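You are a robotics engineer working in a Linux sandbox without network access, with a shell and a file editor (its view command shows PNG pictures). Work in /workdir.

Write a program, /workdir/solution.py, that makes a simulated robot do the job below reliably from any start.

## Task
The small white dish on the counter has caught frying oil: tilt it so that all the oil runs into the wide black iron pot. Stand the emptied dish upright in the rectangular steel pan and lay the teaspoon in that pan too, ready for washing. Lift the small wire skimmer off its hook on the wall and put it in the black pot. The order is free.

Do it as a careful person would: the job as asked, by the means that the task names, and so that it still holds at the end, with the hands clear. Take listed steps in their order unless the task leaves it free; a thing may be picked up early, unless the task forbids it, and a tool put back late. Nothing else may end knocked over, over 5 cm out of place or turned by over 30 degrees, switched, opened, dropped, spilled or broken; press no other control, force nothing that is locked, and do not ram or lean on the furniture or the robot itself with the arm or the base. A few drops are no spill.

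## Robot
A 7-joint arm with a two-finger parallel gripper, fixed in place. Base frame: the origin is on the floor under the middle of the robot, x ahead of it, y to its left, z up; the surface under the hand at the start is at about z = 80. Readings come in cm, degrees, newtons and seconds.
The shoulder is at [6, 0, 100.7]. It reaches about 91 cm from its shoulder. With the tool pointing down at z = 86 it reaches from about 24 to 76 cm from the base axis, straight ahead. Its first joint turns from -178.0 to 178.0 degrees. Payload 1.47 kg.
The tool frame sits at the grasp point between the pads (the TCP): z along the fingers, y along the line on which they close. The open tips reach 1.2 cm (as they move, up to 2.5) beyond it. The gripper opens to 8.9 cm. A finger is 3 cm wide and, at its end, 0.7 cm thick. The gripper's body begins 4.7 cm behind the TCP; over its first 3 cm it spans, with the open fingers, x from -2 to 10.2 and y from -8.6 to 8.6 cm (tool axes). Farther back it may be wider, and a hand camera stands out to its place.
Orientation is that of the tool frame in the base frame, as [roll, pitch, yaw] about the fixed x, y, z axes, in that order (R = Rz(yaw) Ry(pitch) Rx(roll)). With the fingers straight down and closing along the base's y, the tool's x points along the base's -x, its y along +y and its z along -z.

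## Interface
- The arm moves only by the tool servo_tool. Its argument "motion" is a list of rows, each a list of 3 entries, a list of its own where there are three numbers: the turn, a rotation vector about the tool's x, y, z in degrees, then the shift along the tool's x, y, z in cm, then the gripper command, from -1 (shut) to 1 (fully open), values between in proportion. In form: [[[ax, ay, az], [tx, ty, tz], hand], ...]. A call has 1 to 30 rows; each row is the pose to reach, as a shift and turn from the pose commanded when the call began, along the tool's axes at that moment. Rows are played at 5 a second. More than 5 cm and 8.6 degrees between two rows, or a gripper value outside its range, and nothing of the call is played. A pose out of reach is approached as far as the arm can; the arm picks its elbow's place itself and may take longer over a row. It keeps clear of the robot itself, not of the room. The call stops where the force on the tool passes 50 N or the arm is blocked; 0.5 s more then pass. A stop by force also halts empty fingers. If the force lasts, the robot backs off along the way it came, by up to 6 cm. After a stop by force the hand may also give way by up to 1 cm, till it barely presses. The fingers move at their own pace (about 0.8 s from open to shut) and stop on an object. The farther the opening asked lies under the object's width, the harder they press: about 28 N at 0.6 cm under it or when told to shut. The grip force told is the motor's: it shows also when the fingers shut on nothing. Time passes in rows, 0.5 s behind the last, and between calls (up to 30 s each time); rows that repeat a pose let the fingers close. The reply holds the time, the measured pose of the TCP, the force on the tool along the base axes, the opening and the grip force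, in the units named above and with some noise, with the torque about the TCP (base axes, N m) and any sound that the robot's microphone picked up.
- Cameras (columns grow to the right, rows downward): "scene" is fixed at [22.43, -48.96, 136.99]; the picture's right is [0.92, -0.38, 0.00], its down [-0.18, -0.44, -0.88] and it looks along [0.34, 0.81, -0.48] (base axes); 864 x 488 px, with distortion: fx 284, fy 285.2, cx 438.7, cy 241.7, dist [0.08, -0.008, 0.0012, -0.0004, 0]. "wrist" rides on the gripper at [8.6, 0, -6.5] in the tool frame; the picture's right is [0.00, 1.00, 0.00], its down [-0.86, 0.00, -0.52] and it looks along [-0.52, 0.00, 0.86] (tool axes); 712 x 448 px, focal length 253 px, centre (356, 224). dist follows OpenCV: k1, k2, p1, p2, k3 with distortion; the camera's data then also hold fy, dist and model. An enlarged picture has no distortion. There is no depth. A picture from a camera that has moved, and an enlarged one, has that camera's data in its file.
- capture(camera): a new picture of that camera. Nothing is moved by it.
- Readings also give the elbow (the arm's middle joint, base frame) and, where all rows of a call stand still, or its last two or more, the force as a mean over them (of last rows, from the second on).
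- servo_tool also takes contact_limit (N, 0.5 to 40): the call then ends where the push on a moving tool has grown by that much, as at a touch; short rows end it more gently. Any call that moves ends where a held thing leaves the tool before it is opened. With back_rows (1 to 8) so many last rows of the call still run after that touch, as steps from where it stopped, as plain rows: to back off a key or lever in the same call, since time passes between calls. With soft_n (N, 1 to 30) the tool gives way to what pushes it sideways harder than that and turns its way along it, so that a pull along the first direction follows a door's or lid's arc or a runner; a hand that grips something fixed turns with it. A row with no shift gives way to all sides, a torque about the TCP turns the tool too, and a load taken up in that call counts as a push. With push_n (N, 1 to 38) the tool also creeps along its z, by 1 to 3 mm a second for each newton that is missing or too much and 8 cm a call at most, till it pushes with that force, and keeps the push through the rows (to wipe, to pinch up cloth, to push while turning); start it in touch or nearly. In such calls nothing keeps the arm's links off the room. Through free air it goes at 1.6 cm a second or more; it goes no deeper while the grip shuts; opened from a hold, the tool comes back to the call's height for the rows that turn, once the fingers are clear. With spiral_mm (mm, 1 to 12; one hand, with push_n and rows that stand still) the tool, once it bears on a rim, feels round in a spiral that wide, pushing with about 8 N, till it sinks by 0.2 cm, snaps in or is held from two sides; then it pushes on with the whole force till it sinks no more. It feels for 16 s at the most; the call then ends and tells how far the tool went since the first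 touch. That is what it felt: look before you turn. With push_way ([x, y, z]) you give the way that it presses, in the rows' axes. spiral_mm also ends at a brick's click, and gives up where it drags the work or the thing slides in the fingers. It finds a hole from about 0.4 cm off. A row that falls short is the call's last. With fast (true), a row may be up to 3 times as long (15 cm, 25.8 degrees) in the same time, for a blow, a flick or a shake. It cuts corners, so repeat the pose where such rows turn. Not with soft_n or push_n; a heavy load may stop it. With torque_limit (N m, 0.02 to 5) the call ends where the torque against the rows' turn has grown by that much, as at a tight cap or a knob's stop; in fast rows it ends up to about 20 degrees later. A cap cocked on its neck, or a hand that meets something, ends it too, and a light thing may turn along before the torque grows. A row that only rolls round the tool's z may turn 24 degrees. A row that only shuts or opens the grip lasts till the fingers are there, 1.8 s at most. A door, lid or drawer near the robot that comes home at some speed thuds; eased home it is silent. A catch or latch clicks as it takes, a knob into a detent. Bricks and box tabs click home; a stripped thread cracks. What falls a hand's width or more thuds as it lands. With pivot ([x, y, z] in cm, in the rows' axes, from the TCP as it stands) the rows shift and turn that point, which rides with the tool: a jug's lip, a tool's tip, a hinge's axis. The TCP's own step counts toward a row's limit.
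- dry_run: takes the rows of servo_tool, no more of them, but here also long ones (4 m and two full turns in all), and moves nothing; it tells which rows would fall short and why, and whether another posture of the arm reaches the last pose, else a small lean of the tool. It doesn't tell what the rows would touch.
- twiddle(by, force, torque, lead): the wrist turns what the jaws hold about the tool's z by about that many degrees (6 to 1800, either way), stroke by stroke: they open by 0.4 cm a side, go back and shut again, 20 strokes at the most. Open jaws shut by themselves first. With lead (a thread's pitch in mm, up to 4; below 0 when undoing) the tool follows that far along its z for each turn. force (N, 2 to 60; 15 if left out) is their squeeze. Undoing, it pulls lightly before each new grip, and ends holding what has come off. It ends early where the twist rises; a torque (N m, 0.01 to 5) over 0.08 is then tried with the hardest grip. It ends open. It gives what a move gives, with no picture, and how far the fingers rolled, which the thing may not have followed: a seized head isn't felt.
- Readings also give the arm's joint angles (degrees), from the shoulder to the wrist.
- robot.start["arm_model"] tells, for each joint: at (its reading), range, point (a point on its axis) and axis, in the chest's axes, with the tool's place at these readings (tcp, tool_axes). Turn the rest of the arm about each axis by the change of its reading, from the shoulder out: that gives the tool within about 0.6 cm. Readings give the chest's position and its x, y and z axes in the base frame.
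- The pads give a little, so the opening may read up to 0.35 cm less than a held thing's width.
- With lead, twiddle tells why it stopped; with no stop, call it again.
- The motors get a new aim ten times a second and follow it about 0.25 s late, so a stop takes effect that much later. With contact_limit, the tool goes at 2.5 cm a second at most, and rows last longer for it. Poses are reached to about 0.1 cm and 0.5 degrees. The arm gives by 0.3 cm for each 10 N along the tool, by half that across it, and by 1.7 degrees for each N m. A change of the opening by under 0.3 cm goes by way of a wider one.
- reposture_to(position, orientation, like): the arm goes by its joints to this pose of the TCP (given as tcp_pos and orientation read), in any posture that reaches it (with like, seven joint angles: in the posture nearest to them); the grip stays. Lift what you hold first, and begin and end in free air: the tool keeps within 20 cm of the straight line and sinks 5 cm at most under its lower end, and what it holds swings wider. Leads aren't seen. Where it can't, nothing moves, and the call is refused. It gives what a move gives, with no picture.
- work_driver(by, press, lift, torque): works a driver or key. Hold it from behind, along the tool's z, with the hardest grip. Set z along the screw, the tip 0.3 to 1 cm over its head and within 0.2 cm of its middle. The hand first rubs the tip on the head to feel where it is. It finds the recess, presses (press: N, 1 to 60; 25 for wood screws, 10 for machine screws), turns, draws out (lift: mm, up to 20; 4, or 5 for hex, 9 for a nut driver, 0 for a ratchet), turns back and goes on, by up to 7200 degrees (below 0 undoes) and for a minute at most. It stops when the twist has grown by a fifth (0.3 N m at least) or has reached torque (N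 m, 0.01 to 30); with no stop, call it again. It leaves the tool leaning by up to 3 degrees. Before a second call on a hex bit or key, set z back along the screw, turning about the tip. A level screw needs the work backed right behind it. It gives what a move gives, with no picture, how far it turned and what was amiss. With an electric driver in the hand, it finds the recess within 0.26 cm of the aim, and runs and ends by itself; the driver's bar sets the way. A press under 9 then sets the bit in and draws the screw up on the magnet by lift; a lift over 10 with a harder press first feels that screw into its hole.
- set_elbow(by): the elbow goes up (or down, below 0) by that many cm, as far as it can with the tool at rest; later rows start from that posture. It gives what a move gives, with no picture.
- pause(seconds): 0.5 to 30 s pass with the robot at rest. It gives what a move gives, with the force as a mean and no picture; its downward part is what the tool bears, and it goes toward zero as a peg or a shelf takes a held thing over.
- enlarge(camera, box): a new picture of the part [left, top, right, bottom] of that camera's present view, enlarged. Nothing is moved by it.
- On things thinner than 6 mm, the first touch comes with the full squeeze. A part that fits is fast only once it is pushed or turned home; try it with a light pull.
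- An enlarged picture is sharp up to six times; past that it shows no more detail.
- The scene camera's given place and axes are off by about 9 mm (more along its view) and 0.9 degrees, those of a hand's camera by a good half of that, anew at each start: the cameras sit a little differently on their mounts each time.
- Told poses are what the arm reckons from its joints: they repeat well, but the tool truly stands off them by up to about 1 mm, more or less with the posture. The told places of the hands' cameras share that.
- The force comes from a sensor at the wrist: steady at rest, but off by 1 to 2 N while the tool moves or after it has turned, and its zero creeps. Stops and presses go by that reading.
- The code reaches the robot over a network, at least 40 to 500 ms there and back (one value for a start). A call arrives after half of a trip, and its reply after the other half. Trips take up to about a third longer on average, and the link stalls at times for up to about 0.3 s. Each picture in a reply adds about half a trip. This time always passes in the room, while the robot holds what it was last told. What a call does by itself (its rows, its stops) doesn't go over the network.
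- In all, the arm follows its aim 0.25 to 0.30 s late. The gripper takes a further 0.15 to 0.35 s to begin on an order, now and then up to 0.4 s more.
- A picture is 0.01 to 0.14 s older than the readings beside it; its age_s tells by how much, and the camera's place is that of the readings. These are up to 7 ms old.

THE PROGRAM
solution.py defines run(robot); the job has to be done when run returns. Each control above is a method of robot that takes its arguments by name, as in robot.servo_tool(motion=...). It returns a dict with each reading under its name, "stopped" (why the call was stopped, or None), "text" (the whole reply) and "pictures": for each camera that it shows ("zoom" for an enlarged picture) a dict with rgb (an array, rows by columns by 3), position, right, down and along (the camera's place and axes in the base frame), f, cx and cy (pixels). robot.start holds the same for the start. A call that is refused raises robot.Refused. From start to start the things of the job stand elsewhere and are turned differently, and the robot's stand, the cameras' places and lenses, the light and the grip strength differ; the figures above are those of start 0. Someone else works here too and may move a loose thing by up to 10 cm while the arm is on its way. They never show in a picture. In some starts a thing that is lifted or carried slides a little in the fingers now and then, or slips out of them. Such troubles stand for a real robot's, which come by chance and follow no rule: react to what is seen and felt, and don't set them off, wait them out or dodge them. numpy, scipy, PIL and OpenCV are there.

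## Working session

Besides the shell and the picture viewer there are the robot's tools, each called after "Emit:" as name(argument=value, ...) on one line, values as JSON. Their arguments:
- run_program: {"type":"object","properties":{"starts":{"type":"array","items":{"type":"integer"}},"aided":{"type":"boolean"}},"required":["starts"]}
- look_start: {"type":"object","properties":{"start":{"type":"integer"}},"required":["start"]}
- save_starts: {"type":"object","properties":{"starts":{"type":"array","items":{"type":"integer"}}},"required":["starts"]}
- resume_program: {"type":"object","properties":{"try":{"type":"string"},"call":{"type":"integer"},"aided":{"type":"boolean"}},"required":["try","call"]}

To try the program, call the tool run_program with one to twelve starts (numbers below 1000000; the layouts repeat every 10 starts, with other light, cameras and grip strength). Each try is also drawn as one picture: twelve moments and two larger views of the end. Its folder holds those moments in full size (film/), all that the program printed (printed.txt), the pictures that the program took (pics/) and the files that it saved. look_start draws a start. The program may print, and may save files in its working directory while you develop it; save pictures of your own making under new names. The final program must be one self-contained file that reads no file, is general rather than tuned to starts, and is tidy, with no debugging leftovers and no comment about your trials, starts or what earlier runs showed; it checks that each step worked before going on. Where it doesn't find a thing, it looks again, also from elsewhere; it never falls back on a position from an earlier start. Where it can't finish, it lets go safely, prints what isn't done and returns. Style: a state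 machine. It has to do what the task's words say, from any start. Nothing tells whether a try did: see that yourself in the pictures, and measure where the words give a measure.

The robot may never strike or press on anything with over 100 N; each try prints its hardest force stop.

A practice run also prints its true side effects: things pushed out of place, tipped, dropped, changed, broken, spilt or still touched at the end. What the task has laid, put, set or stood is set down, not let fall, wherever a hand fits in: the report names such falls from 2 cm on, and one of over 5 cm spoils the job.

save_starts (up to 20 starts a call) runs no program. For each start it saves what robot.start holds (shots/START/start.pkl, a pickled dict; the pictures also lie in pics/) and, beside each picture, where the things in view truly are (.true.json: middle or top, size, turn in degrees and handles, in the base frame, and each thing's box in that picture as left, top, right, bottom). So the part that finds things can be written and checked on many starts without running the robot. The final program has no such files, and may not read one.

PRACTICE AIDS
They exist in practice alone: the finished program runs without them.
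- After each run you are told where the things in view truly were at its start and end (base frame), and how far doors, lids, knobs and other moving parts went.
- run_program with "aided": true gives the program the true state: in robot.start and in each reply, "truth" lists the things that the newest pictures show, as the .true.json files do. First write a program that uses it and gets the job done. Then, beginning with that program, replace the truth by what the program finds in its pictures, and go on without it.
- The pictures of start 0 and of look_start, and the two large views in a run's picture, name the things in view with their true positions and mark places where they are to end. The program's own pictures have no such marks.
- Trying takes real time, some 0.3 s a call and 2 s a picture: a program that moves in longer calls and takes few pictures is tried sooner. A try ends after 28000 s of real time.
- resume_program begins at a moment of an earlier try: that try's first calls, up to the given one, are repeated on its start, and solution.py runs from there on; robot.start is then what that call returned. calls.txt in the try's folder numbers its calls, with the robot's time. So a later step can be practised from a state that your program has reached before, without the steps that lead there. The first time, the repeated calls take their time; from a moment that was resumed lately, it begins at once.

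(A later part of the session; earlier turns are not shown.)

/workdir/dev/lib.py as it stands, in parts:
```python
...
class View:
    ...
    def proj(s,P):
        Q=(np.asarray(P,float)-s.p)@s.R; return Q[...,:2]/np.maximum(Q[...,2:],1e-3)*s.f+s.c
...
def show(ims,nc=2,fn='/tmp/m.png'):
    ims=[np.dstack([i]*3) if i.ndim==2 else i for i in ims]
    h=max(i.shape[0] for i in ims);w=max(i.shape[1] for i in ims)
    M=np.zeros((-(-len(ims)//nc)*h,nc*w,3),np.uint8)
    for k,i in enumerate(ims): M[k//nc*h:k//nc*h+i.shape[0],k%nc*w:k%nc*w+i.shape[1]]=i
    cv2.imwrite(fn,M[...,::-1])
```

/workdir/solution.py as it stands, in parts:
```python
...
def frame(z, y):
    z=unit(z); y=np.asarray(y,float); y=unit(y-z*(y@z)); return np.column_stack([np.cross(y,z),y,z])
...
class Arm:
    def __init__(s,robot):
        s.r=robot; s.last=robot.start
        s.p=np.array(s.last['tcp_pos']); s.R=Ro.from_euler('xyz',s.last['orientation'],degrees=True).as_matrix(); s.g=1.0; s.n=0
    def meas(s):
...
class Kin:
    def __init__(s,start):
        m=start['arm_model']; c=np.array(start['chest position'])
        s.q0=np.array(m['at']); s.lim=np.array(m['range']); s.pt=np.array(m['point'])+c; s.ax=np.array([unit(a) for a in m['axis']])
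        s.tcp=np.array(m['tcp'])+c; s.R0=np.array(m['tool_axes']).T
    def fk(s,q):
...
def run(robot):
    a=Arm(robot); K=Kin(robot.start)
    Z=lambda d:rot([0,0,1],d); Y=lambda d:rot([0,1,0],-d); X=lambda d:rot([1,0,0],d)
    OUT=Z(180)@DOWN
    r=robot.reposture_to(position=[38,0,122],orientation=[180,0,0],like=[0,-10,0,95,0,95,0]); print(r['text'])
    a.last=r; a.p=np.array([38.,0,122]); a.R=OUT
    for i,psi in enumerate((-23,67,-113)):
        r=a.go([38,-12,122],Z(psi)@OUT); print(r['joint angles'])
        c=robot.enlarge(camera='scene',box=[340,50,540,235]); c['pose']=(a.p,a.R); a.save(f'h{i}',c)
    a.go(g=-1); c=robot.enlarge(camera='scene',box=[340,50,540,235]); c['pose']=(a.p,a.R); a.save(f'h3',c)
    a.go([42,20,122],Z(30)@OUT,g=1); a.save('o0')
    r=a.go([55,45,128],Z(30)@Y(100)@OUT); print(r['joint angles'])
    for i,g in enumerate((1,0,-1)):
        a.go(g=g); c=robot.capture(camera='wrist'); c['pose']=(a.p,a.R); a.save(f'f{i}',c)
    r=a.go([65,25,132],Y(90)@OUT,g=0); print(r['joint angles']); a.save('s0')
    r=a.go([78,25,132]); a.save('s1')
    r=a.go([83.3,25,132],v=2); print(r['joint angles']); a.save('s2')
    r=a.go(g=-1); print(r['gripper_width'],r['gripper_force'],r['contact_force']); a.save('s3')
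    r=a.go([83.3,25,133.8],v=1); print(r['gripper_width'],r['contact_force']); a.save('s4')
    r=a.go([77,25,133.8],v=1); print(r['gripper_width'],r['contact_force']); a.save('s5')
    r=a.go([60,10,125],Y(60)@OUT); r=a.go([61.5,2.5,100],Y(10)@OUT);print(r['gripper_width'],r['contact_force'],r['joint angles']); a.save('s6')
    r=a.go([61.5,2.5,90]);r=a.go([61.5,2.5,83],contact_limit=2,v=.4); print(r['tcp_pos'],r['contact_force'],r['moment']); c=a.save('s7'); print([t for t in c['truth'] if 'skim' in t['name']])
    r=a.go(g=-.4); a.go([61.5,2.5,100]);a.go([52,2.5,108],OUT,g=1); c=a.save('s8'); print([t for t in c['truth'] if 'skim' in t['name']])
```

View /tmp/m.png

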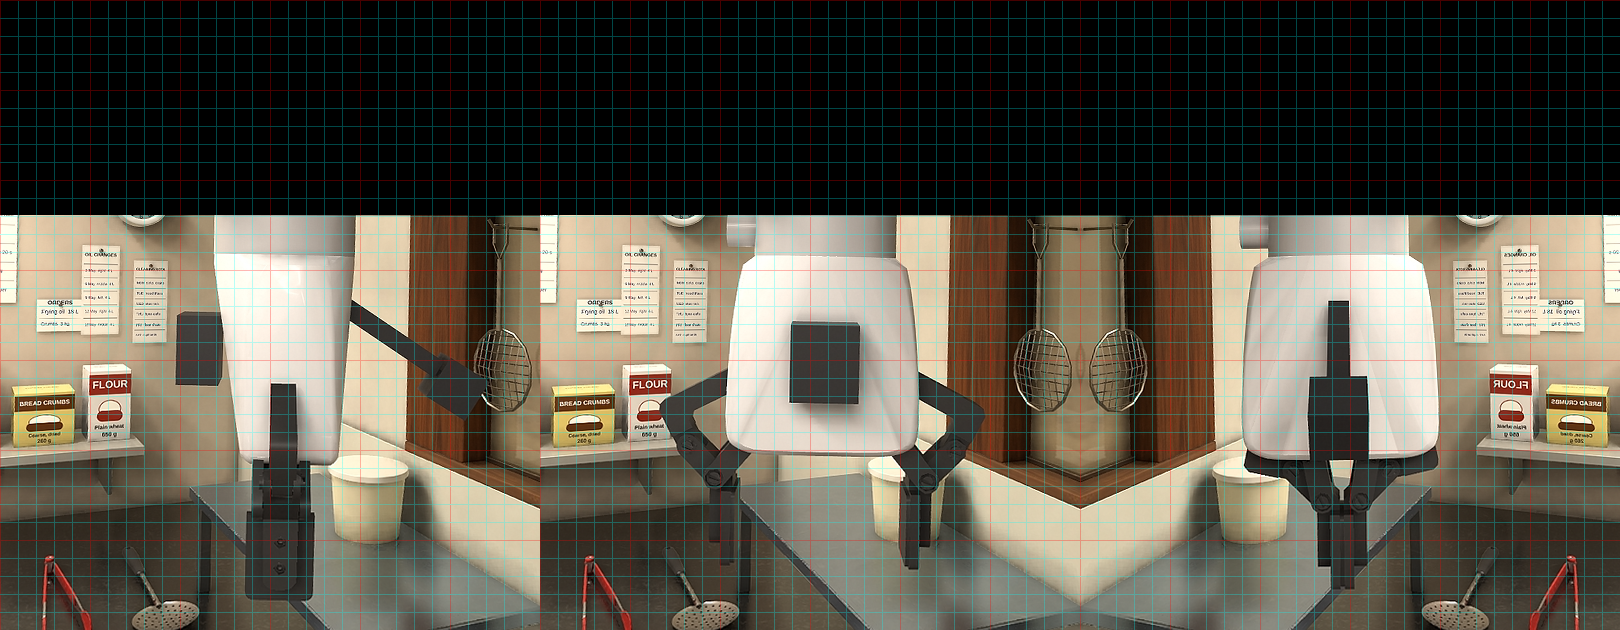

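View /tmp/m2.png

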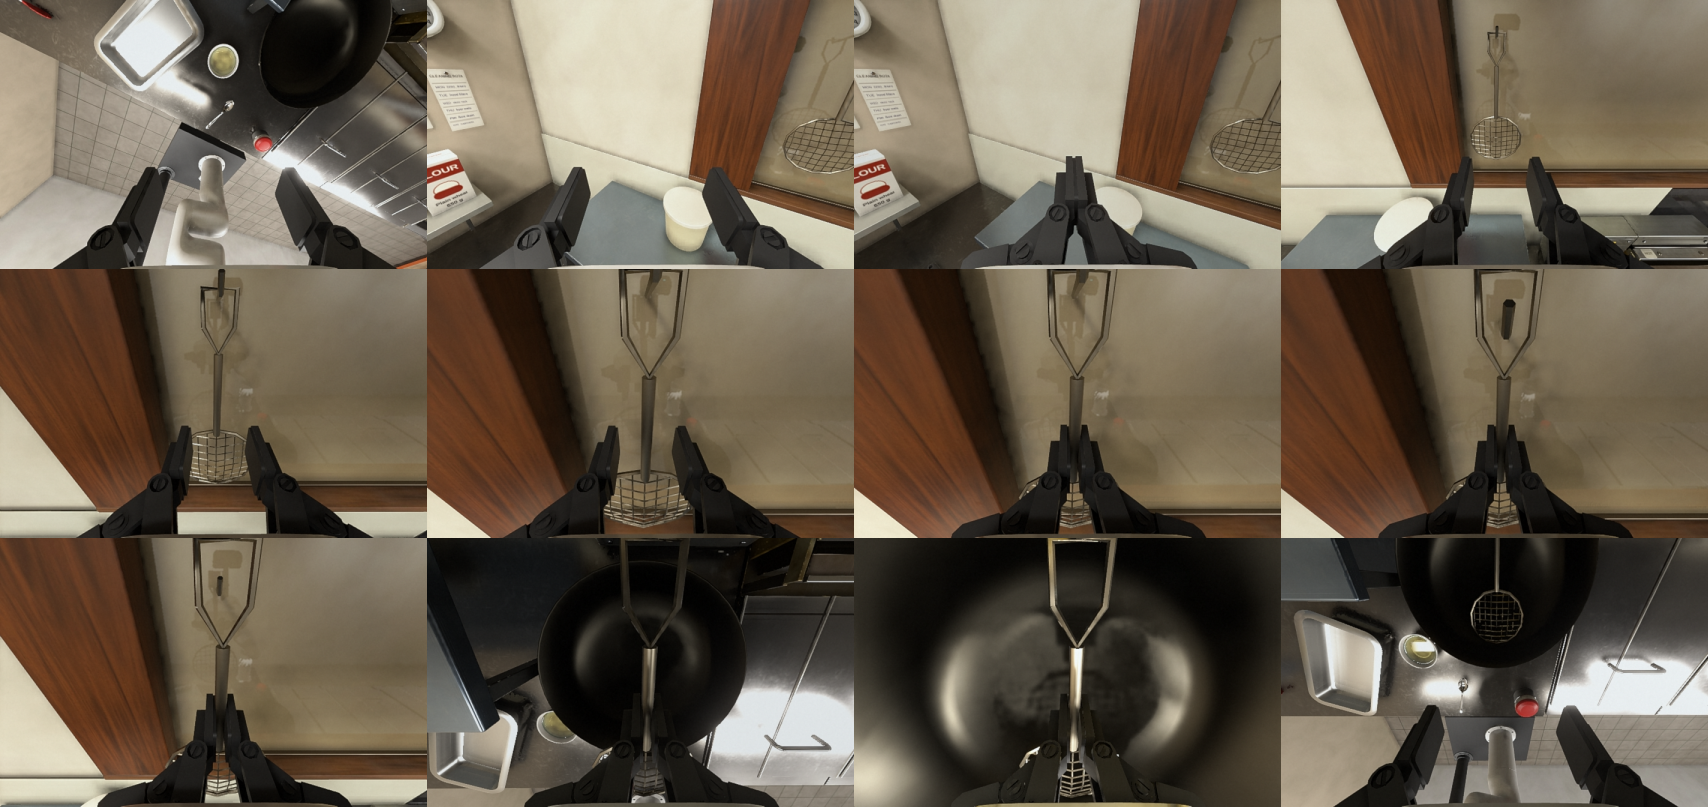

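```bash
cd /workdir; cat > /tmp/t.py <<'EOF'
import sys; sys.path.insert(0,'/workdir/dev')
from lib import *
import itertools
fix=np.load('dev/fix0.npy')
V=[View(pickle.load(open(f'runs/003_start0/v{i:02d}.pkl','rb'))['pictures']['wrist'],fix) for i in range(15)]
L=lambda n:View(pickle.load(open(f'runs/{n}.pkl','rb'))['pictures']['wrist'],fix)
B=[[58.5,86.5,17.5,77.5,94.8,96.2],[59,61,18,20,80,95],[59,61,75,77,80,95],[71,83,34,46,96,106],[77,87,-14,10,80,95],[23,72,-90,-14,70,83],[72,87,-90,-14,80,96],[86.5,90,34,44,110,160],[86.5,90,-60,44,109,115],[40,44,-38,-26,83,86],[23.2,87,-13.8,120,79.9,80]]
ims=[]
for v in (V[0],V[5],L('004_start0/s0'),L('004_start0/f0')):
    im=v.rgb.copy()
    for b in B:
        C=np.array(list(itertools.product(b[0:2],b[2:4],b[4:6])),float)
        for i in range(8):
            for j in (1,2,4):
                if not i&j:
                    P=np.linspace(C[i],C[i|j],40); P=P[(P-v.p)@v.R[:,2]>3]
                    if len(P)>1: cv2.polylines(im,[np.round(v.proj(P)).astype(np.int32)],False,(0,255,0))
    ims.append(im)
show(ims,2)
EOF
python3 /tmp/t.py
```

```text
(no output)
```

View /tmp/m.png

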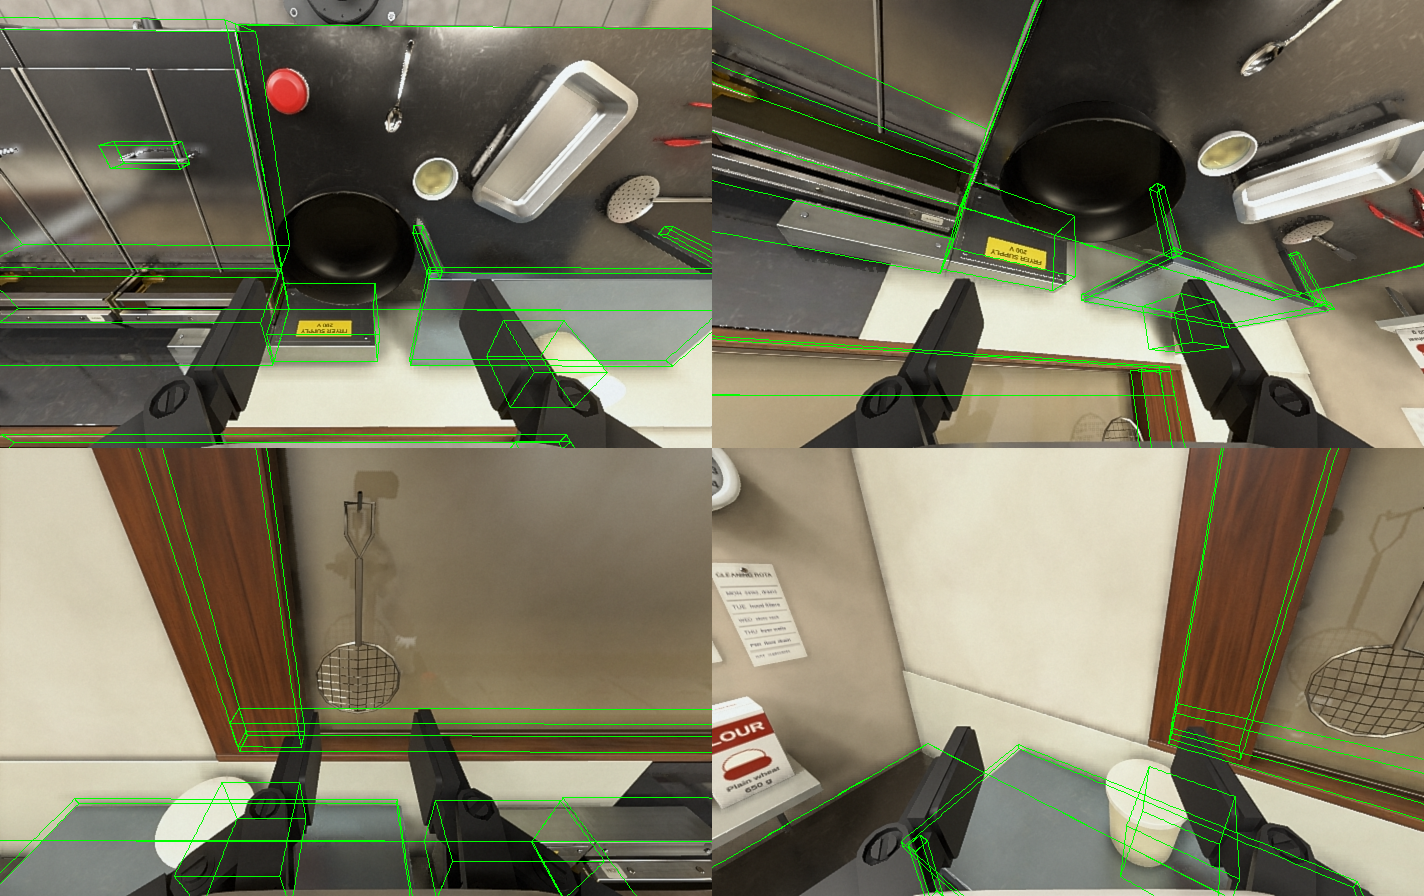

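```bash
cd /workdir; cat > dev/p1_head.py <<'EOF'
"""Kitchen job: pour the dish's oil into the pot, put dish and teaspoon in the steel pan,
and move the wire skimmer from its hook into the pot.

Lengths are in cm and angles in degrees, in the base frame unless said otherwise.
A pose of the hand is [x, y, z, heading, lean]: the heading is the compass direction of the
hand's camera side, and the lean swings the fingers from straight down toward that direction.
A place of a thing is [x, y, z, yaw], with z at its foot.
"""
import itertools

import cv2
import numpy as np
from scipy.optimize import least_squares
from scipy.spatial.transform import Rotation

COUNTER_Z = 80.0
TRAVEL_Z = COUNTER_Z + 23
UP = np.array([0.0, 0.0, 1.0])
HOME = np.array([38.0, 0.0, COUNTER_Z + 42, 0.0, 0.0])

FULL_OPENING = 8.9
CAMERA_IN_TOOL = np.array([8.6, 0.0, -6.4])
CAMERA_PITCH = 31.2

DISH_RADIUS, DISH_HEIGHT = 4.25, 3.0
POT_RADIUS, POT_HEIGHT = 14.0, 9.6
PAN_HALF, PAN_CORNER, PAN_FLANGE, PAN_HEIGHT = np.array([13.2, 8.05]), 3.6, 1.5, 4.0
SPOON_HALF_LENGTH = 7.0
SKIMMER_LENGTH, SKIMMER_RING = 23.4, 4.9
SHELF_DEPTH, SHELF_LENGTH, SHELF_HEIGHT = 28.0, 60.0, 16.2
COUNTER_FRONT, COUNTER_END = -35.3, -31.3


class StepFailed(Exception):
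    """A step did not work out; the state machine decides what to do next."""


class Slipped(StepFailed):
    """The held thing has left the fingers."""


# ---------------------------------------------------------------- geometry

def unit(vectors):
    return vectors / np.linalg.norm(vectors, axis=-1, keepdims=True)


def direction(angle):
    return np.array([np.cos(np.radians(angle)), np.sin(np.radians(angle)), 0.0])


def bearing(vector):
    return np.degrees(np.arctan2(vector[1], vector[0]))


def wrapped(angle):
    return (angle + 180) % 360 - 180


def yaw_matrix(angle):
    return np.column_stack([direction(angle), direction(angle + 90), UP])


def from_place(place, points):
    return np.asarray(points, float) @ yaw_matrix(place[3]).T + place[:3]


def to_place(place, points):
    return (np.asarray(points, float) - place[:3]) @ yaw_matrix(place[3])


def make_pose(position, heading, lean):
    return np.array([*position, heading, lean], float)


def shifted(pose, shift):
    return make_pose(pose[:3] + shift, *pose[3:])


def at_height(pose, z):
    return shifted(pose, (z - pose[2]) * UP)


def tool_axes(pose):
    ahead, lean = direction(pose[3]), np.radians(pose[4])
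    return np.column_stack([ahead * np.cos(lean) + UP * np.sin(lean), direction(pose[3] - 90),
                            ahead * np.sin(lean) - UP * np.cos(lean)])


def from_tool(pose, points):
    return np.asarray(points, float) @ tool_axes(pose).T + pose[:3]


def to_tool(pose, points):
    return (np.asarray(points, float) - pose[:3]) @ tool_axes(pose)


def pose_putting(point_in_tool, target, heading, lean):
    """The pose with that heading and lean which brings a point of the tool to the target."""
    pose = make_pose(target, heading, lean)
    return shifted(pose, -tool_axes(pose) @ point_in_tool)


def steps_between(start, end, shift, turn):
    return max(np.linalg.norm(end[:3] - start[:3]) / shift, np.linalg.norm(end[3:] - start[3:]) / turn)


def subdivided(route, shift, turn):
    """The poses after the route's first one, in steps of at most that shift and turn."""
    poses = []
    for start, end in itertools.pairwise(route):
        count = int(np.ceil(steps_between(start, end, shift, turn)))
        poses += list(np.linspace(start, end, count + 1)[1:])
    return poses or [route[-1]]


def box_distance(points, low, high):
    """Signed distance of points from a box, in any number of dimensions."""
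    outside = np.maximum(np.asarray(low) - points, points - np.asarray(high))
    return np.linalg.norm(np.maximum(outside, 0), axis=-1) + np.minimum(outside.max(axis=-1), 0)


def wall_distance(radial, height, inner_foot, inner_top, outer, top):
    """Signed distance from a vessel's wall, given in its cross-section, with a sloping inner face."""
    slope = np.arctan2(inner_top - inner_foot, top)
    inner = (inner_foot - radial) * np.cos(slope) + height * np.sin(slope)
    return np.maximum(inner, box_distance(np.stack([radial, height], -1), [inner_foot, -5], [outer, top]))


def segment_distance(points, start, end):
    share = np.clip((points - start) @ (end - start) / np.sum((end - start) ** 2), 0, 1)
    return np.linalg.norm(points - start - share[:, None] * (end - start), axis=1)


def block(near, far, spacing=1.3):
    """Points on the skin of a tapered block between two rectangles (x0, x1, y0, y1, z)."""
    near, far = np.array(near, float), np.array(far, float)
    spans = max(near[1] - near[0], far[1] - far[0]), max(near[3] - near[2], far[3] - far[2]), np.abs(far - near).max()
    grid = np.array(list(itertools.product(*(np.linspace(0, 1, int(span / spacing) + 2) for span in spans))))
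    u, v, w = grid[((grid == 0) | (grid == 1)).any(axis=1)].T
    x0, x1, y0, y1, z = (near + w[:, None] * (far - near)).T
    return np.column_stack([x0 + u * (x1 - x0), y0 + v * (y1 - y0), z])


def tip_reach(opening):
    """How far the finger tips stand beyond the TCP."""
    return np.interp(opening, [0, 2.2, 4.4, 6.7, 8.0, 8.9], [2.4, 2.45, 2.3, 1.87, 1.48, 1.15])


def hand_skin(opening):
    """Points on fingers, body and camera of the hand, in the tool frame."""
    pad, tip = opening / 2, tip_reach(opening)
    finger = np.vstack([block((-1.5, 1.5, pad, pad + 0.7, tip), (-1.5, 1.5, pad, pad + 1.7, tip - 4.2)),
                        block((-1.3, 1.3, pad, pad + 1.7, tip - 4.2), (-1, 1, pad, pad + 4.2, tip - 7.5))])
    return np.vstack([finger, finger * [1, -1, 1],
                      block((-2.2, 2.2, -5.2, 5.2, -4.7), (-3.8, 3.8, -4.6, 4.6, -14.7), 2),
                      block((-3.8, 3.8, -4.2, 4.2, -16), (-3.8, 3.8, -4.2, 4.2, -24), 2.6),
                      block((-6, -3, -1.7, 1.7, -7.8), (-6, -3, -1.7, 1.7, -11.8)),
                      block((9.9, 10.2, -1.3, 1.3, -5.5), (7.3, 11.1, -1.3, 1.3, -7.3)),
                      block((7.3, 11.1, -1.3, 1.3, -7.3), (3, 4, -0.7, 0.7, -12.3))])


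def circle(radius, count):
    return np.array([radius * direction(angle) for angle in np.arange(count) * 360 / count])


EOF
cat > dev/p2_arm.py <<'EOF'
# ---------------------------------------------------------------- the arm

class Kinematics:
    """The arm's joints, to foresee the postures it takes along a route."""

    def __init__(self, start):
        model, chest = start["arm_model"], np.array(start["chest position"])
        self.reference = np.array(model["at"])
        self.low, self.high = np.array(model["range"]).T
        self.points = np.array(model["point"]) + chest
        self.axes = unit(np.array(model["axis"]))
        self.tcp = np.array(model["tcp"]) + chest
        self.tool = np.array(model["tool_axes"]).T
        self.shoulder = self.points[0]

    def forward(self, joints):
        """TCP, tool axes, and each joint's point and axis."""
        turns = Rotation.from_rotvec(self.axes * (joints - self.reference)[:, None], degrees=True).as_matrix()
        rotation, shift, points, axes = np.eye(3), np.zeros(3), [], []
        for point, axis, turn in zip(self.points, self.axes, turns):
            points.append(rotation @ point + shift)
            axes.append(rotation @ axis)
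            shift = shift + rotation @ (point - turn @ point)
            rotation = rotation @ turn
        return rotation @ self.tcp + shift, rotation @ self.tool, np.array(points), np.array(axes)

    def solve(self, joints, pose, rounds=8):
        """The joints that reach the pose with the least change, or None."""
        wanted = tool_axes(pose)
        for _ in range(rounds):
            tcp, tool, points, axes = self.forward(joints)
            error = np.r_[(pose[:3] - tcp) / 30, Rotation.from_matrix(wanted @ tool.T).as_rotvec()]
            if np.linalg.norm(error) < 0.003:
                return joints
            jacobian = np.vstack([np.cross(axes, tcp - points).T / 30, axes.T])
            step = np.degrees(jacobian.T @ np.linalg.solve(jacobian @ jacobian.T + 1e-4 * np.eye(6), error))
            joints = joints + step * min(1, 12 / np.abs(step).max())
        return None

    def slack(self, joints):
        """Degrees left to the nearest end of a joint."""
        return min((joints - self.low).min(), (self.high - joints).min())


class Arm:
    """Moves the hand along routes of poses and keeps track of the commanded pose."""

    def __init__(self, robot):
        self.robot = robot
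        self.reading = robot.start
        self.opening = FULL_OPENING
        self.held_width = None
        self.pose = HOME.copy()

    @property
    def joints(self):
        return np.array(self.reading["joint angles"])

    def measured_pose(self, near):
        axes = Rotation.from_euler("xyz", self.reading["orientation"], degrees=True).as_matrix()
        heading = near[3] + wrapped(bearing(axes[:, 1]) + 90 - near[3])
        return make_pose(self.reading["tcp_pos"], heading, np.degrees(np.arctan2(axes[2, 0], -axes[2, 2])))

    def rows(self, poses):
        axes = tool_axes(self.pose)
        return [[Rotation.from_matrix(axes.T @ tool_axes(pose)).as_rotvec(degrees=True).tolist(),
                 to_tool(self.pose, pose[:3]).tolist(), 2 * self.opening / FULL_OPENING - 1] for pose in poses]

    def can_follow(self, route):
        poses = subdivided([self.pose, *route], 40, 35)[:30]
        return not str(self.robot.dry_run(motion=self.rows(poses)).get("would fall short", "")).startswith("row")

    def take_home_posture(self):
        """Elbow up and wrist in the middle of its range. The hand has to be high in free air."""
        self.reading = self.robot.reposture_to(position=HOME[:3].tolist(), orientation=[180, 0, 0],
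                                               like=[0, -20, 0, 95, 0, 105, 0])
        self.pose = HOME.copy()
        if steps_between(self.measured_pose(HOME), HOME, 0.5, 2) > 1:
            self.pose = self.measured_pose(HOME)
            raise StepFailed("the arm did not reach its home posture")

    def play(self, poses, **options):
        """One call. Returns whether it ran to its end."""
        self.reading = self.robot.servo_tool(motion=self.rows(poses), **options)
        finished = not self.reading["stopped"] and "out of reach" not in self.reading["text"]
        if finished:
            self.pose = poses[-1]
        else:
            way = [self.pose, *subdivided([self.pose, *poses], 0.05, 0.2)]
            nearest = min(way, key=lambda pose: steps_between(pose, self.measured_pose(pose), 1, 6))
            measured = self.measured_pose(nearest)
            self.pose = nearest if steps_between(nearest, measured, 0.4, 1) < 1 else measured
        if self.held_width and self.reading["gripper_width"] < self.held_width / 3:
            self.held_width = None
            raise Slipped("it has slipped out of the fingers")
        return finished

    def move(self, *route, speed=18.0, turn_rate=38.0):
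        """Follows the route, easing in and out, at up to that many cm and degrees a second."""
        route = np.array([self.pose, *route])
        lengths = [steps_between(a, b, speed / 5, turn_rate / 5) + 1e-6 for a, b in itertools.pairwise(route)]
        marks = np.r_[0, np.cumsum(lengths)]
        calls = int(np.ceil(marks[-1] / 26))
        count = int(np.ceil(marks[-1] / calls)) + 3
        pace = np.minimum(np.minimum(np.arange(count) + 1, count - np.arange(count)), 4)
        for call in range(calls):
            times = (call + np.cumsum(pace) / pace.sum()) * marks[-1] / calls
            if not self.play(np.column_stack([np.interp(times, marks, part) for part in route.T])):
                raise StepFailed(f"a move was cut short ({self.reading['text'].splitlines()[-1]})")

    def feel(self, pose, speed=2.5, force=3.0):
        """Goes straight to the pose but stops at a touch. Returns whether there was one."""
        poses = subdivided([self.pose, pose], speed / 5, 2)
        return not all(self.play(poses[first:first + 30], contact_limit=force) for first in range(0, len(poses), 30))

    def set_opening(self, opening):
        self.held_width = None
        if opening != self.opening:
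            self.opening = opening
            self.play([self.pose])

    def grip(self, least, most):
        """Shuts the fingers, which have to stop on something of that width."""
        self.set_opening(0.0)
        width = self.reading["gripper_width"]
        if not least <= width <= most:
            raise StepFailed(f"the fingers shut to {width} cm")
        self.held_width = width


# ---------------------------------------------------------------- keeping clear

# Boxes in the kitchen's frame: its origin is on the counter under the shelf's front corner on the
# fryers' side, x runs toward the wall and y along the shelf.
FIXTURES = {
    "shelf": ((0, 0, SHELF_HEIGHT - 1.5), (SHELF_DEPTH, SHELF_LENGTH, SHELF_HEIGHT)),
    "near leg": ((0.3, 0.3, 0), (2.7, 2.7, SHELF_HEIGHT)),
    "far leg": ((0.3, SHELF_LENGTH - 2.7, 0), (2.7, SHELF_LENGTH - 0.3, SHELF_HEIGHT)),
    "things on the shelf": ((10, 18, SHELF_HEIGHT), (SHELF_DEPTH, SHELF_LENGTH, SHELF_HEIGHT + 12)),
    "wall under the window": ((SHELF_DEPTH - 1, -200, -80), (99, 200, 33)),
    "wall beside the window": ((SHELF_DEPTH - 1, 16, -80), (99, 200, 200)),
    "window": ((SHELF_DEPTH + 3.3, -200, -80), (99, 200, 200)),
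    "hood": ((12, -200, 74), (99, 30, 200)),
    "supply box": ((20, -60, 0), (99, -7, 16)),
    "fryer backs": ((11, -200, 0), (99, COUNTER_END, 14)),
    "fryer covers": ((COUNTER_FRONT, -200, -80), (99, COUNTER_END, 2)),
    "fryer handles": ((-21, -200, 0), (-12, COUNTER_END - 10, 6.5)),
}


class Planner:
    """Knows where everything was last seen and picks routes that keep the arm clear of it."""

    def __init__(self, arm, kinematics, places, clutter):
        self.arm, self.kinematics, self.places, self.clutter = arm, kinematics, places, clutter

    def distances(self, points, ignore=()):
        """Each point's distance from the nearest obstacle."""
        local = to_place(self.places["kitchen"], points)
        low, high = local.min(axis=0) - 10, local.max(axis=0) + 10
        found = [box_distance(local, *box) for box in FIXTURES.values() if (box[0] < high).all() and (low < box[1]).all()]
        found.append(local[:, 2] + (99 if "counter" in ignore else 1.5))
        for x, y, radius, height in self.clutter:
            section = np.column_stack([np.hypot(points[:, 0] - x, points[:, 1] - y), local[:, 2]])
            found.append(box_distance(section, [-radius, -5], [radius, height]))
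        for name in {"dish", "pot", "pan"} & set(self.places) - set(ignore):
            local = to_place(self.places[name], points)
            radial, height = np.hypot(local[:, 0], local[:, 1]), local[:, 2]
            if name == "dish":
                found.append(box_distance(np.column_stack([radial, height]), [-9, -5], [DISH_RADIUS, DISH_HEIGHT]))
            elif name == "pot":
                found.append(wall_distance(radial, height, 10.5, POT_RADIUS - 0.5, POT_RADIUS, POT_HEIGHT))
            else:
                radial = box_distance(local[:, :2], PAN_CORNER - PAN_HALF, PAN_HALF - PAN_CORNER) - PAN_CORNER
                found.append(wall_distance(radial, height, -2.6, -PAN_FLANGE, 0, PAN_HEIGHT))
        return np.min(found, axis=0)

    def clearance(self, poses, skin, ignore=()):
        return self.distances(np.vstack([from_tool(pose, skin) for pose in poses]), ignore).min()

    def azimuth(self, point):
        return bearing(point[:3] - self.kinematics.shoulder)

    def heading_near(self, point, heading):
        """The heading, in the winding that the wrist can take at that point."""
        return self.azimuth(point) + wrapped(heading - self.azimuth(point))

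    def strain(self, pose):
        """A small cost for poses that twist the wrist far or fold or stretch the arm."""
        twist = abs(pose[3] - self.azimuth(pose))
        wrist = np.linalg.norm(from_tool(pose, [0, 0, -24.7]) - self.kinematics.shoulder)
        return twist / 900 + max(twist - 120, 0) / 100 + max(30 - wrist, wrist - 64, 0) / 6

    def way_to(self, pose):
        """Up to the travel height, across, and down to the pose."""
        start = self.arm.pose
        return [at_height(start, max(start[2], TRAVEL_Z)), at_height(pose, max(pose[2], TRAVEL_Z)), pose]

    def is_safe(self, route, skin, ignore=(), margin=0.3):
        """Whether the arm can follow the route from where it is, touching neither the room nor itself."""
        poses = subdivided([self.arm.pose, *route], 3, 8)
        margin = min(margin, self.clearance([self.arm.pose], skin, ignore) - 0.1)
        if any(self.clearance([pose], skin, ignore) < margin for pose in reversed(poses)):
            return False
        joints, shoulder = self.arm.joints, self.kinematics.shoulder
        least_slack = min(6, self.kinematics.slack(joints) - 0.5)
        for pose in poses:
            joints = self.kinematics.solve(joints, pose)
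            if joints is None or self.kinematics.slack(joints) < least_slack:
                return False
            _, _, _, elbow, wrist, _, _ = self.kinematics.forward(joints)[2]
            links = np.vstack([np.linspace(elbow, wrist, 8), from_tool(pose, [0, 0, -26])])
            hand = from_tool(pose, skin[::4])
            if (self.distances(links).min() < 9
                    or segment_distance(hand, shoulder - 30 * UP, shoulder).min() < 9
                    or segment_distance(hand, shoulder, elbow).min() < 9):
                return False
        return self.arm.can_follow(route)

    def choose(self, options, skin, ignore=(), what="move"):
        """The cheapest safe one of (cost, route) options, and the way to its first pose."""
        for _, route in sorted(options, key=lambda option: option[0])[:60]:
            way = self.way_to(route[0])
            if self.is_safe(way + list(route[1:]), skin, ignore):
                return way, route
        raise StepFailed(f"there is no clear way to {what}")


EOF
cat > dev/exp1.py <<'EOF'
import pickle
np.set_printoptions(precision=2,suppress=True,linewidth=170)
NAMES={'dip dish':'dish','iron pot':'pot','steel pan':'pan','teaspoon':'spoon','small skimmer':'skimmer'}
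class Log:
    def __init__(s,robot): s.r=robot; s.start=robot.start; s.Refused=robot.Refused; s.n=0; s.prev={}; s.truth=robot.start.get('truth'); s.arm=None; s.held=None; s.rel=None
    def __getattr__(s,name):
        def call(**kw):
            r=getattr(s.r,name)(**kw); s.n+=1
            if name=='dry_run' and s.n<12: print(r['text'])
            if r.get('stopped') or 'sound' in r['text'] or 'heard' in r['text']: print('  #',s.n,name,r['text'].split('\n')[-1][:110],r.get('tcp_pos'),r.get('gripper_width'),[l for l in r['text'].split('\n') if 'sound' in l or 'heard' in l])
            if r.get('truth'):
                s.truth=r['truth']
                for t in r['truth']:
                    n=NAMES.get(t['name'],t['name']); c=np.array(t['centre'])
                    if n==s.held and 'tcp_pos' in r:
                        R=Rotation.from_euler('xyz',r['orientation'],degrees=True).as_matrix(); rel=R.T@(c-r['tcp_pos'])
                        if s.rel is None or np.linalg.norm(rel-s.rel)>.25: print('  #',s.n,'in hand',n,rel,'tilt',t['tilt'],'at',c,'w',r['gripper_width'],'t',r['time_s']); s.rel=rel
                    elif n!=s.held and n in s.prev and np.linalg.norm(c-s.prev[n])>.25: print('  #',s.n,name,'MOVED',n,s.prev[n],c,t.get('yaw'),t.get('tilt'),'tcp',r.get('tcp_pos'),r.get('time_s'))
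                    s.prev[n]=c
            return r
        return call
def run(robot):
    robot=Log(robot); arm=Arm(robot); K=Kinematics(robot.start); places={}; clutter=[]; pl=Planner(arm,K,places,clutter)
    def upd():
        for t in robot.truth:
            if t['name'] in NAMES: places[NAMES[t['name']]]=np.array([*t['centre'][:2],t['foot_top_z'][0],t['yaw']])
    upd(); sk=places['skimmer']; yaw=sk[3]+90
    places['kitchen']=np.r_[from_place(np.r_[sk[:2],80,yaw],[-25.6,-7.5,0]),yaw]
    clutter.append((*from_place(places['kitchen'],[-26.5,-23.5,0])[:2],3.4,6.5))
    shots=[]
    def snap(tag):
        c=robot.capture(camera='wrist'); upd(); w=dict(c['pictures']['wrist']); w.pop('rgb')
        shots.append(dict(tag=tag,n=robot.n,pic=w,pose=arm.pose.copy(),opening=arm.reading['gripper_width'],places={k:v.copy() for k,v in places.items()},truth=robot.truth)); pickle.dump(shots,open('shots.pkl','wb'))
    def look(name,dist,skin,leans=(15,25),h=3):
        tgt=places[name][:3]+h*UP; opts=[]
        for lean in leans:
            for hd in pl.azimuth(tgt)+np.arange(-150,151,15):
                ray=tool_axes(make_pose(tgt,hd,lean-CAMERA_PITCH+20))[:,2]
                p=pose_putting(CAMERA_IN_TOOL,tgt-dist*ray,hd,lean)
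                if pl.clearance([p],skin)>2.5: opts.append((pl.strain(p)+abs(hd-arm.pose[3])/300+max(0,-ray@direction(yaw))*2,[p]))
        way,_=pl.choose(opts,skin); arm.move(*way); snap('look '+name)
    arm.take_home_posture(); print(arm.joints)
    for off,hd,ln in [((2,-8,0),-75,35),((4,-3,6),-25,65),((4,4,0),25,60),((0,9,5),75,35),((4,0,-4),0,30)]:
        arm.move(pose_putting(CAMERA_IN_TOOL,np.array([38,0,128.])+off,hd,ln)); snap('survey')
    print(arm.joints)
    # dish
    skin=hand_skin(FULL_OPENING)
    try:
        for attempt in range(3):
            look('dish',28,skin); d=places['dish'].copy(); c=d[:3]+2.7*UP; opts=[]
            for lean,pen in ((30,0),(42,.1),(18,.3),(-20,.4),(-28,.4),(54,.5)):
                for hd in pl.azimuth(c)+np.arange(-170,171,10):
                    g=make_pose(c,hd,lean); e=shifted(g,-2.5*np.sign(lean)*direction(hd)); ab=shifted(e,4*UP); li=shifted(g,4*UP)
                    cl=pl.clearance([g,e,ab],skin,['dish'])
                    if cl<.3: continue
                    for back in (0,6):
                        o=shifted(ab,-back*direction(yaw)+back*.3*UP)
                        cl2=min(cl,pl.clearance(subdivided([ab,o,at_height(o,TRAVEL_Z)],3,9),skin,['dish']))
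                        opts.append((pen+pl.strain(g)-min(cl2,2)+back/100,[o,ab,e,g]))
            way,(o,ab,e,g)=pl.choose(opts,skin,['dish']); print('dish grasp',g,pl.clearance([g,e,ab],skin,['dish']))
            arm.move(*way,ab); snap('above dish')
            if np.linalg.norm(places['dish'][:2]-d[:2])<.2: break
            arm.move(o)
        print('touch',arm.feel(e),arm.feel(g),arm.joints); snap('at dish'); arm.grip(7,8.7); robot.held='dish'; robot.rel=None; print('w',arm.held_width)
        L=g[4]; sg=np.sign(L); rim=to_tool(g,circle(4.25,14)+d[:3]+3*UP); foot=to_tool(g,circle(2.5,8)+d[:3]); sk2=np.vstack([skin,rim,foot]); lip=to_tool(g,d[:3]+3*UP+4.25*sg*direction(g[3]))
        arm.move(shifted(g,2*UP),ab,o,at_height(o,TRAVEL_Z),speed=6); snap('dish held')
        for attempt in range(3):
            pot=places['pot'].copy(); opts=[]
            for hd in pl.azimuth(pot)+np.arange(-165,166,15):
                for hz in (9,11,13,15):
                    tgt=pot[:3]+hz*UP-2*sg*direction(hd); r=[pose_putting(lip,tgt+max(0,1-t/45)*2*UP,hd,L-sg*t) for t in range(0,106,15)]
                    cl=pl.clearance(r,sk2,['dish'])
                    if cl>1.5: opts.append((hz/10+pl.strain(r[0])+pl.strain(r[-1])-min(cl,3)/5,r))
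            way,r=pl.choose(opts,sk2,['dish']); print('pour',r[0],r[-1])
            arm.move(*way[:2],speed=10,turn_rate=25); snap('dish over pot')
            if np.linalg.norm(places['pot'][:2]-pot[:2])<.5: break
        arm.move(r[0],speed=8); snap('pour0'); arm.move(*r[1:4],turn_rate=15); snap('pour45'); arm.move(*r[4:6],turn_rate=15); snap('pour75'); arm.move(*r[6:],turn_rate=15); snap('pour105'); robot.pause(seconds=3); snap('pour105b'); robot.capture(camera='scene'); print(arm.joints)
        arm.move(*r[::-1],way[1]); snap('poured')
        for attempt in range(3):
            places.pop('dish'); look('pan',34,sk2,(L,),4); pan=places['pan'].copy(); opts=[]
            for u in (-6.2,6.2):
                c=from_place(pan,[u,0,2.9])
                for hd in pl.azimuth(c)+np.arange(-170,171,10):
                    g=make_pose(c,hd,L); ab=shifted(g,5.5*UP)
                    for back in (0,6):
                        o=shifted(ab,-back*direction(yaw)+back*.3*UP)
                        cl=pl.clearance([g]+subdivided([g,ab,o,at_height(o,TRAVEL_Z)],3,9),skin,['dish'])
                        opts.append((pl.strain(g)-min(cl,2)+back/100,[o,ab,g]))
            way,(o,ab,g)=pl.choose(opts,skin,['dish']); print('place',g,pl.clearance([g],skin,['dish']))
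            arm.move(*way,ab); snap('dish over pan')
            if np.linalg.norm(places['pan'][:2]-pan[:2])<.3: break
            arm.move(o)
        arm.feel(shifted(g,1*UP)); print('touch',arm.feel(shifted(g,-1*UP),speed=1,force=2.5),arm.pose,arm.joints); arm.set_opening(FULL_OPENING); robot.held=None; snap('dish released')
        arm.move(ab,o,speed=5)
    except StepFailed as e: print('FAILED dish',e); robot.held=None; snap('fail'); arm.set_opening(FULL_OPENING)
    print([t for t in robot.truth if t['name'] in('dip dish','iron pot')])
    try:
        for attempt in range(3):
            look('spoon',28,skin,h=1); sp=places['spoon'].copy(); sk3=hand_skin(3); opts=[]
            for flip in (0,180):
                for lean in (0,20,-20):
                    c=from_place(sp,[.3,0,.15]); hd=pl.heading_near(c,sp[3]+flip); g=pose_putting(np.array([-1.5*np.sign(lean),0,2.45]),c-np.sign(lean)*direction(hd),hd,lean)
                    opts.append((abs(lean)/40+pl.strain(g)-min(2,pl.clearance([g],sk3,['counter'])),[shifted(g,5*UP),g]))
            way,(ab,g)=pl.choose(opts,sk3); print('spoon',g); arm.move(*way); snap('above spoon')
            if np.linalg.norm(places['spoon'][:2]-sp[:2])<.3: break
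        arm.set_opening(3); arm.feel(shifted(g,.5*UP)); print(arm.feel(shifted(g,-.6*UP),speed=1,force=2.5),arm.pose); arm.move(shifted(arm.pose,.2*UP)); print(arm.reading['tcp_pos']); g=arm.pose.copy()
        arm.grip(.15,1.2); robot.held='spoon'; robot.rel=None; print('w',arm.held_width); arm.move(shifted(g,7*UP),speed=8); snap('spoon held')
        cen=to_tool(g,sp[:3]); rel=g[3]-sp[3]; sk3=hand_skin(1.8)
        body=np.array([[x,0,0] for x in (-6.6,-5,-3,0,3.6,4.7,6)]); rad=np.array([.45,.45,.4,.3,1.1,1.45,1.0])
        for attempt in range(3):
            look('pan',34,sk3,h=4); pan=places['pan'].copy(); dl=to_place(pan,places['dish'][:3]); cand=[]
            for u,v,a in itertools.product(np.arange(-4,4.1,.5),np.arange(-3,3.1,.5),range(0,360,8)):
                P=from_place(np.array([u,v,0,a]),body)[:,:2]
                m=min((-box_distance(P,[-10.5,-5.4],[10.5,5.4])-rad).min(),(np.linalg.norm(P-dl[:2],axis=1)-4.25-rad).min())
                if m>.2: cand.append((m,u,v,a))
            opts=[]
            for m,u,v,a in sorted(cand)[::-1][:120]:
                c=from_place(pan,[u,v,.2]); p=pose_putting(cen,c,pl.heading_near(c,pan[3]+a+rel),g[4])
                cl=pl.clearance([shifted(p,h*UP) for h in (0,3,6,9,12)],sk3,['counter'])
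                opts.append((pl.strain(p)-min(m,1.2)-min(cl,1.5),[shifted(p,5.5*UP),p]))
            way,(ab,p)=pl.choose(opts,sk3); print('lay',p,max(cand)); arm.move(*way); snap('spoon over pan')
            if np.linalg.norm(places['pan'][:2]-pan[:2])<.3: break
        arm.feel(shifted(p,UP*.6)); print('touch',arm.feel(shifted(p,-UP),speed=1,force=2.5),arm.pose); arm.set_opening(1.8); robot.held=None; arm.move(ab,speed=6); arm.set_opening(FULL_OPENING)
        look('pan',34,skin,h=4)
    except StepFailed as e: print('FAILED spoon',e); robot.held=None; snap('fail'); arm.set_opening(FULL_OPENING)
    try:
        arm.move(*pl.way_to(HOME)); arm.take_home_posture()
        n=direction(yaw); dw=(from_place(places['kitchen'],[SHELF_DEPTH,0,0])-K.shoulder)@n
        arm.move(pose_putting(CAMERA_IN_TOOL,K.shoulder+n*(dw-30)+38*UP,yaw,95)); snap('wall'); print(arm.joints)
        sk=places['skimmer'].copy(); rod=sk[:3]+13*UP; sk4=hand_skin(4.4); opts=[]
        for lean in (90,97,104):
            g=pose_putting(np.array([0,0,1.0]),rod,yaw,lean); opts.append((lean,[shifted(g,-16*n),shifted(g,-7*n),g,shifted(g,1.8*UP),shifted(g,1.8*UP-7*n)]))
        way,(far,near,g,up,out)=pl.choose(opts,sk4); print('skimmer',g)
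        arm.move(*way); snap('skimmer far'); arm.move(near); snap('skimmer near'); arm.set_opening(4.4); arm.move(g,speed=6); print(arm.joints,arm.reading['tcp_pos']); arm.grip(.4,1.1); robot.held='skimmer'; robot.rel=None; snap('skimmer gripped')
        cen=to_tool(g,sk[:3]+12*UP)
        arm.move(up,speed=3); print('snag',arm.feel(out)); snap('skimmer held')
        for attempt in range(3):
            pot=places['pot'].copy(); hd=pl.azimuth(pot); p=pose_putting(cen,pot[:3]+.4*direction(hd)+4.5*UP,hd,g[4]-85)
            if attempt==0: arm.move(shifted(out,-10*n),at_height(p,115))
            arm.move(at_height(p,TRAVEL_Z)); snap('skimmer over pot')
            if np.linalg.norm(places['pot'][:2]-pot[:2])<.3: break
        arm.move(shifted(p,6*UP)); snap('skimmer low'); print('touch',arm.feel(shifted(p,-2*UP),speed=1.5,force=2),arm.pose-p,arm.joints); arm.set_opening(2.5); robot.held=None
        arm.move(at_height(p,TRAVEL_Z),speed=8); arm.set_opening(FULL_OPENING); look('pot',34,skin,h=9)
    except StepFailed as e: print('FAILED skimmer',e); robot.held=None; snap('fail'); arm.set_opening(FULL_OPENING)
    arm.move(*pl.way_to(HOME))
    print('.\n'*900)
EOF
cat dev/p1_head.py dev/p2_arm.py dev/exp1.py > solution.py; sed -i "s/    print('.\\\\n'\*900)/    print(' '*2500)/" dev/exp1.py solution.py; tail -2 solution.py
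```

```text
    arm.move(*pl.way_to(HOME))
    print(' '*2500)
```

Emit:
run_program(starts=[0], aided=true)

```text
start 0: the program ran to its end; ended at 162 s after 85 calls; force stops 0; side effects: none; picture: runs/005_start0/film.png
truly, at the start (base frame, cm): dip dish middle [47.0, 20.0, 81.5], turned -90.0 degrees; iron pot middle [60.5, 2.5, 84.8], turned 0.0 degrees; steel pan middle [41.8, 39.0, 82.0], turned -25.0 degrees; teaspoon middle [31.8, 12.1, 80.7], turned -10.0 degrees; small skimmer middle [84.1, 25.0, 130.6], turned -90.0 degrees; dial middle [32.0, -6.0, 84.8], turned to 0.0 degrees (shut 0.0, open 355.0); kitchen timer middle [32.0, -6.0, 81.7], turned -90.0 degrees
truly, at the end (base frame, cm): dip dish middle [47.5, 36.3, 81.9], turned -95.0 degrees; iron pot middle [60.5, 2.5, 84.8], turned 0.0 degrees; steel pan middle [41.8, 39.0, 82.0], turned -25.0 degrees; teaspoon middle [38.8, 40.3, 81.1], turned 118.0 degrees; small skimmer middle [84.1, 25.0, 130.6], turned -90.0 degrees; dial middle [32.0, -6.0, 84.8], turned to 0.0 degrees (shut 0.0, open 355.0); kitchen timer middle [32.0, -6.0, 81.7], turned -90.0 degrees
truly, parts that move: dial turns from 0 (shut) to 355 (open) degrees: 0 at the start, 0 to 0 on the way, 0 at the end; left fryer power button slides from 0 (shut) to 4 (open) mm: -0 at the start, -0 to -0 on the way, -0 at the end
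```

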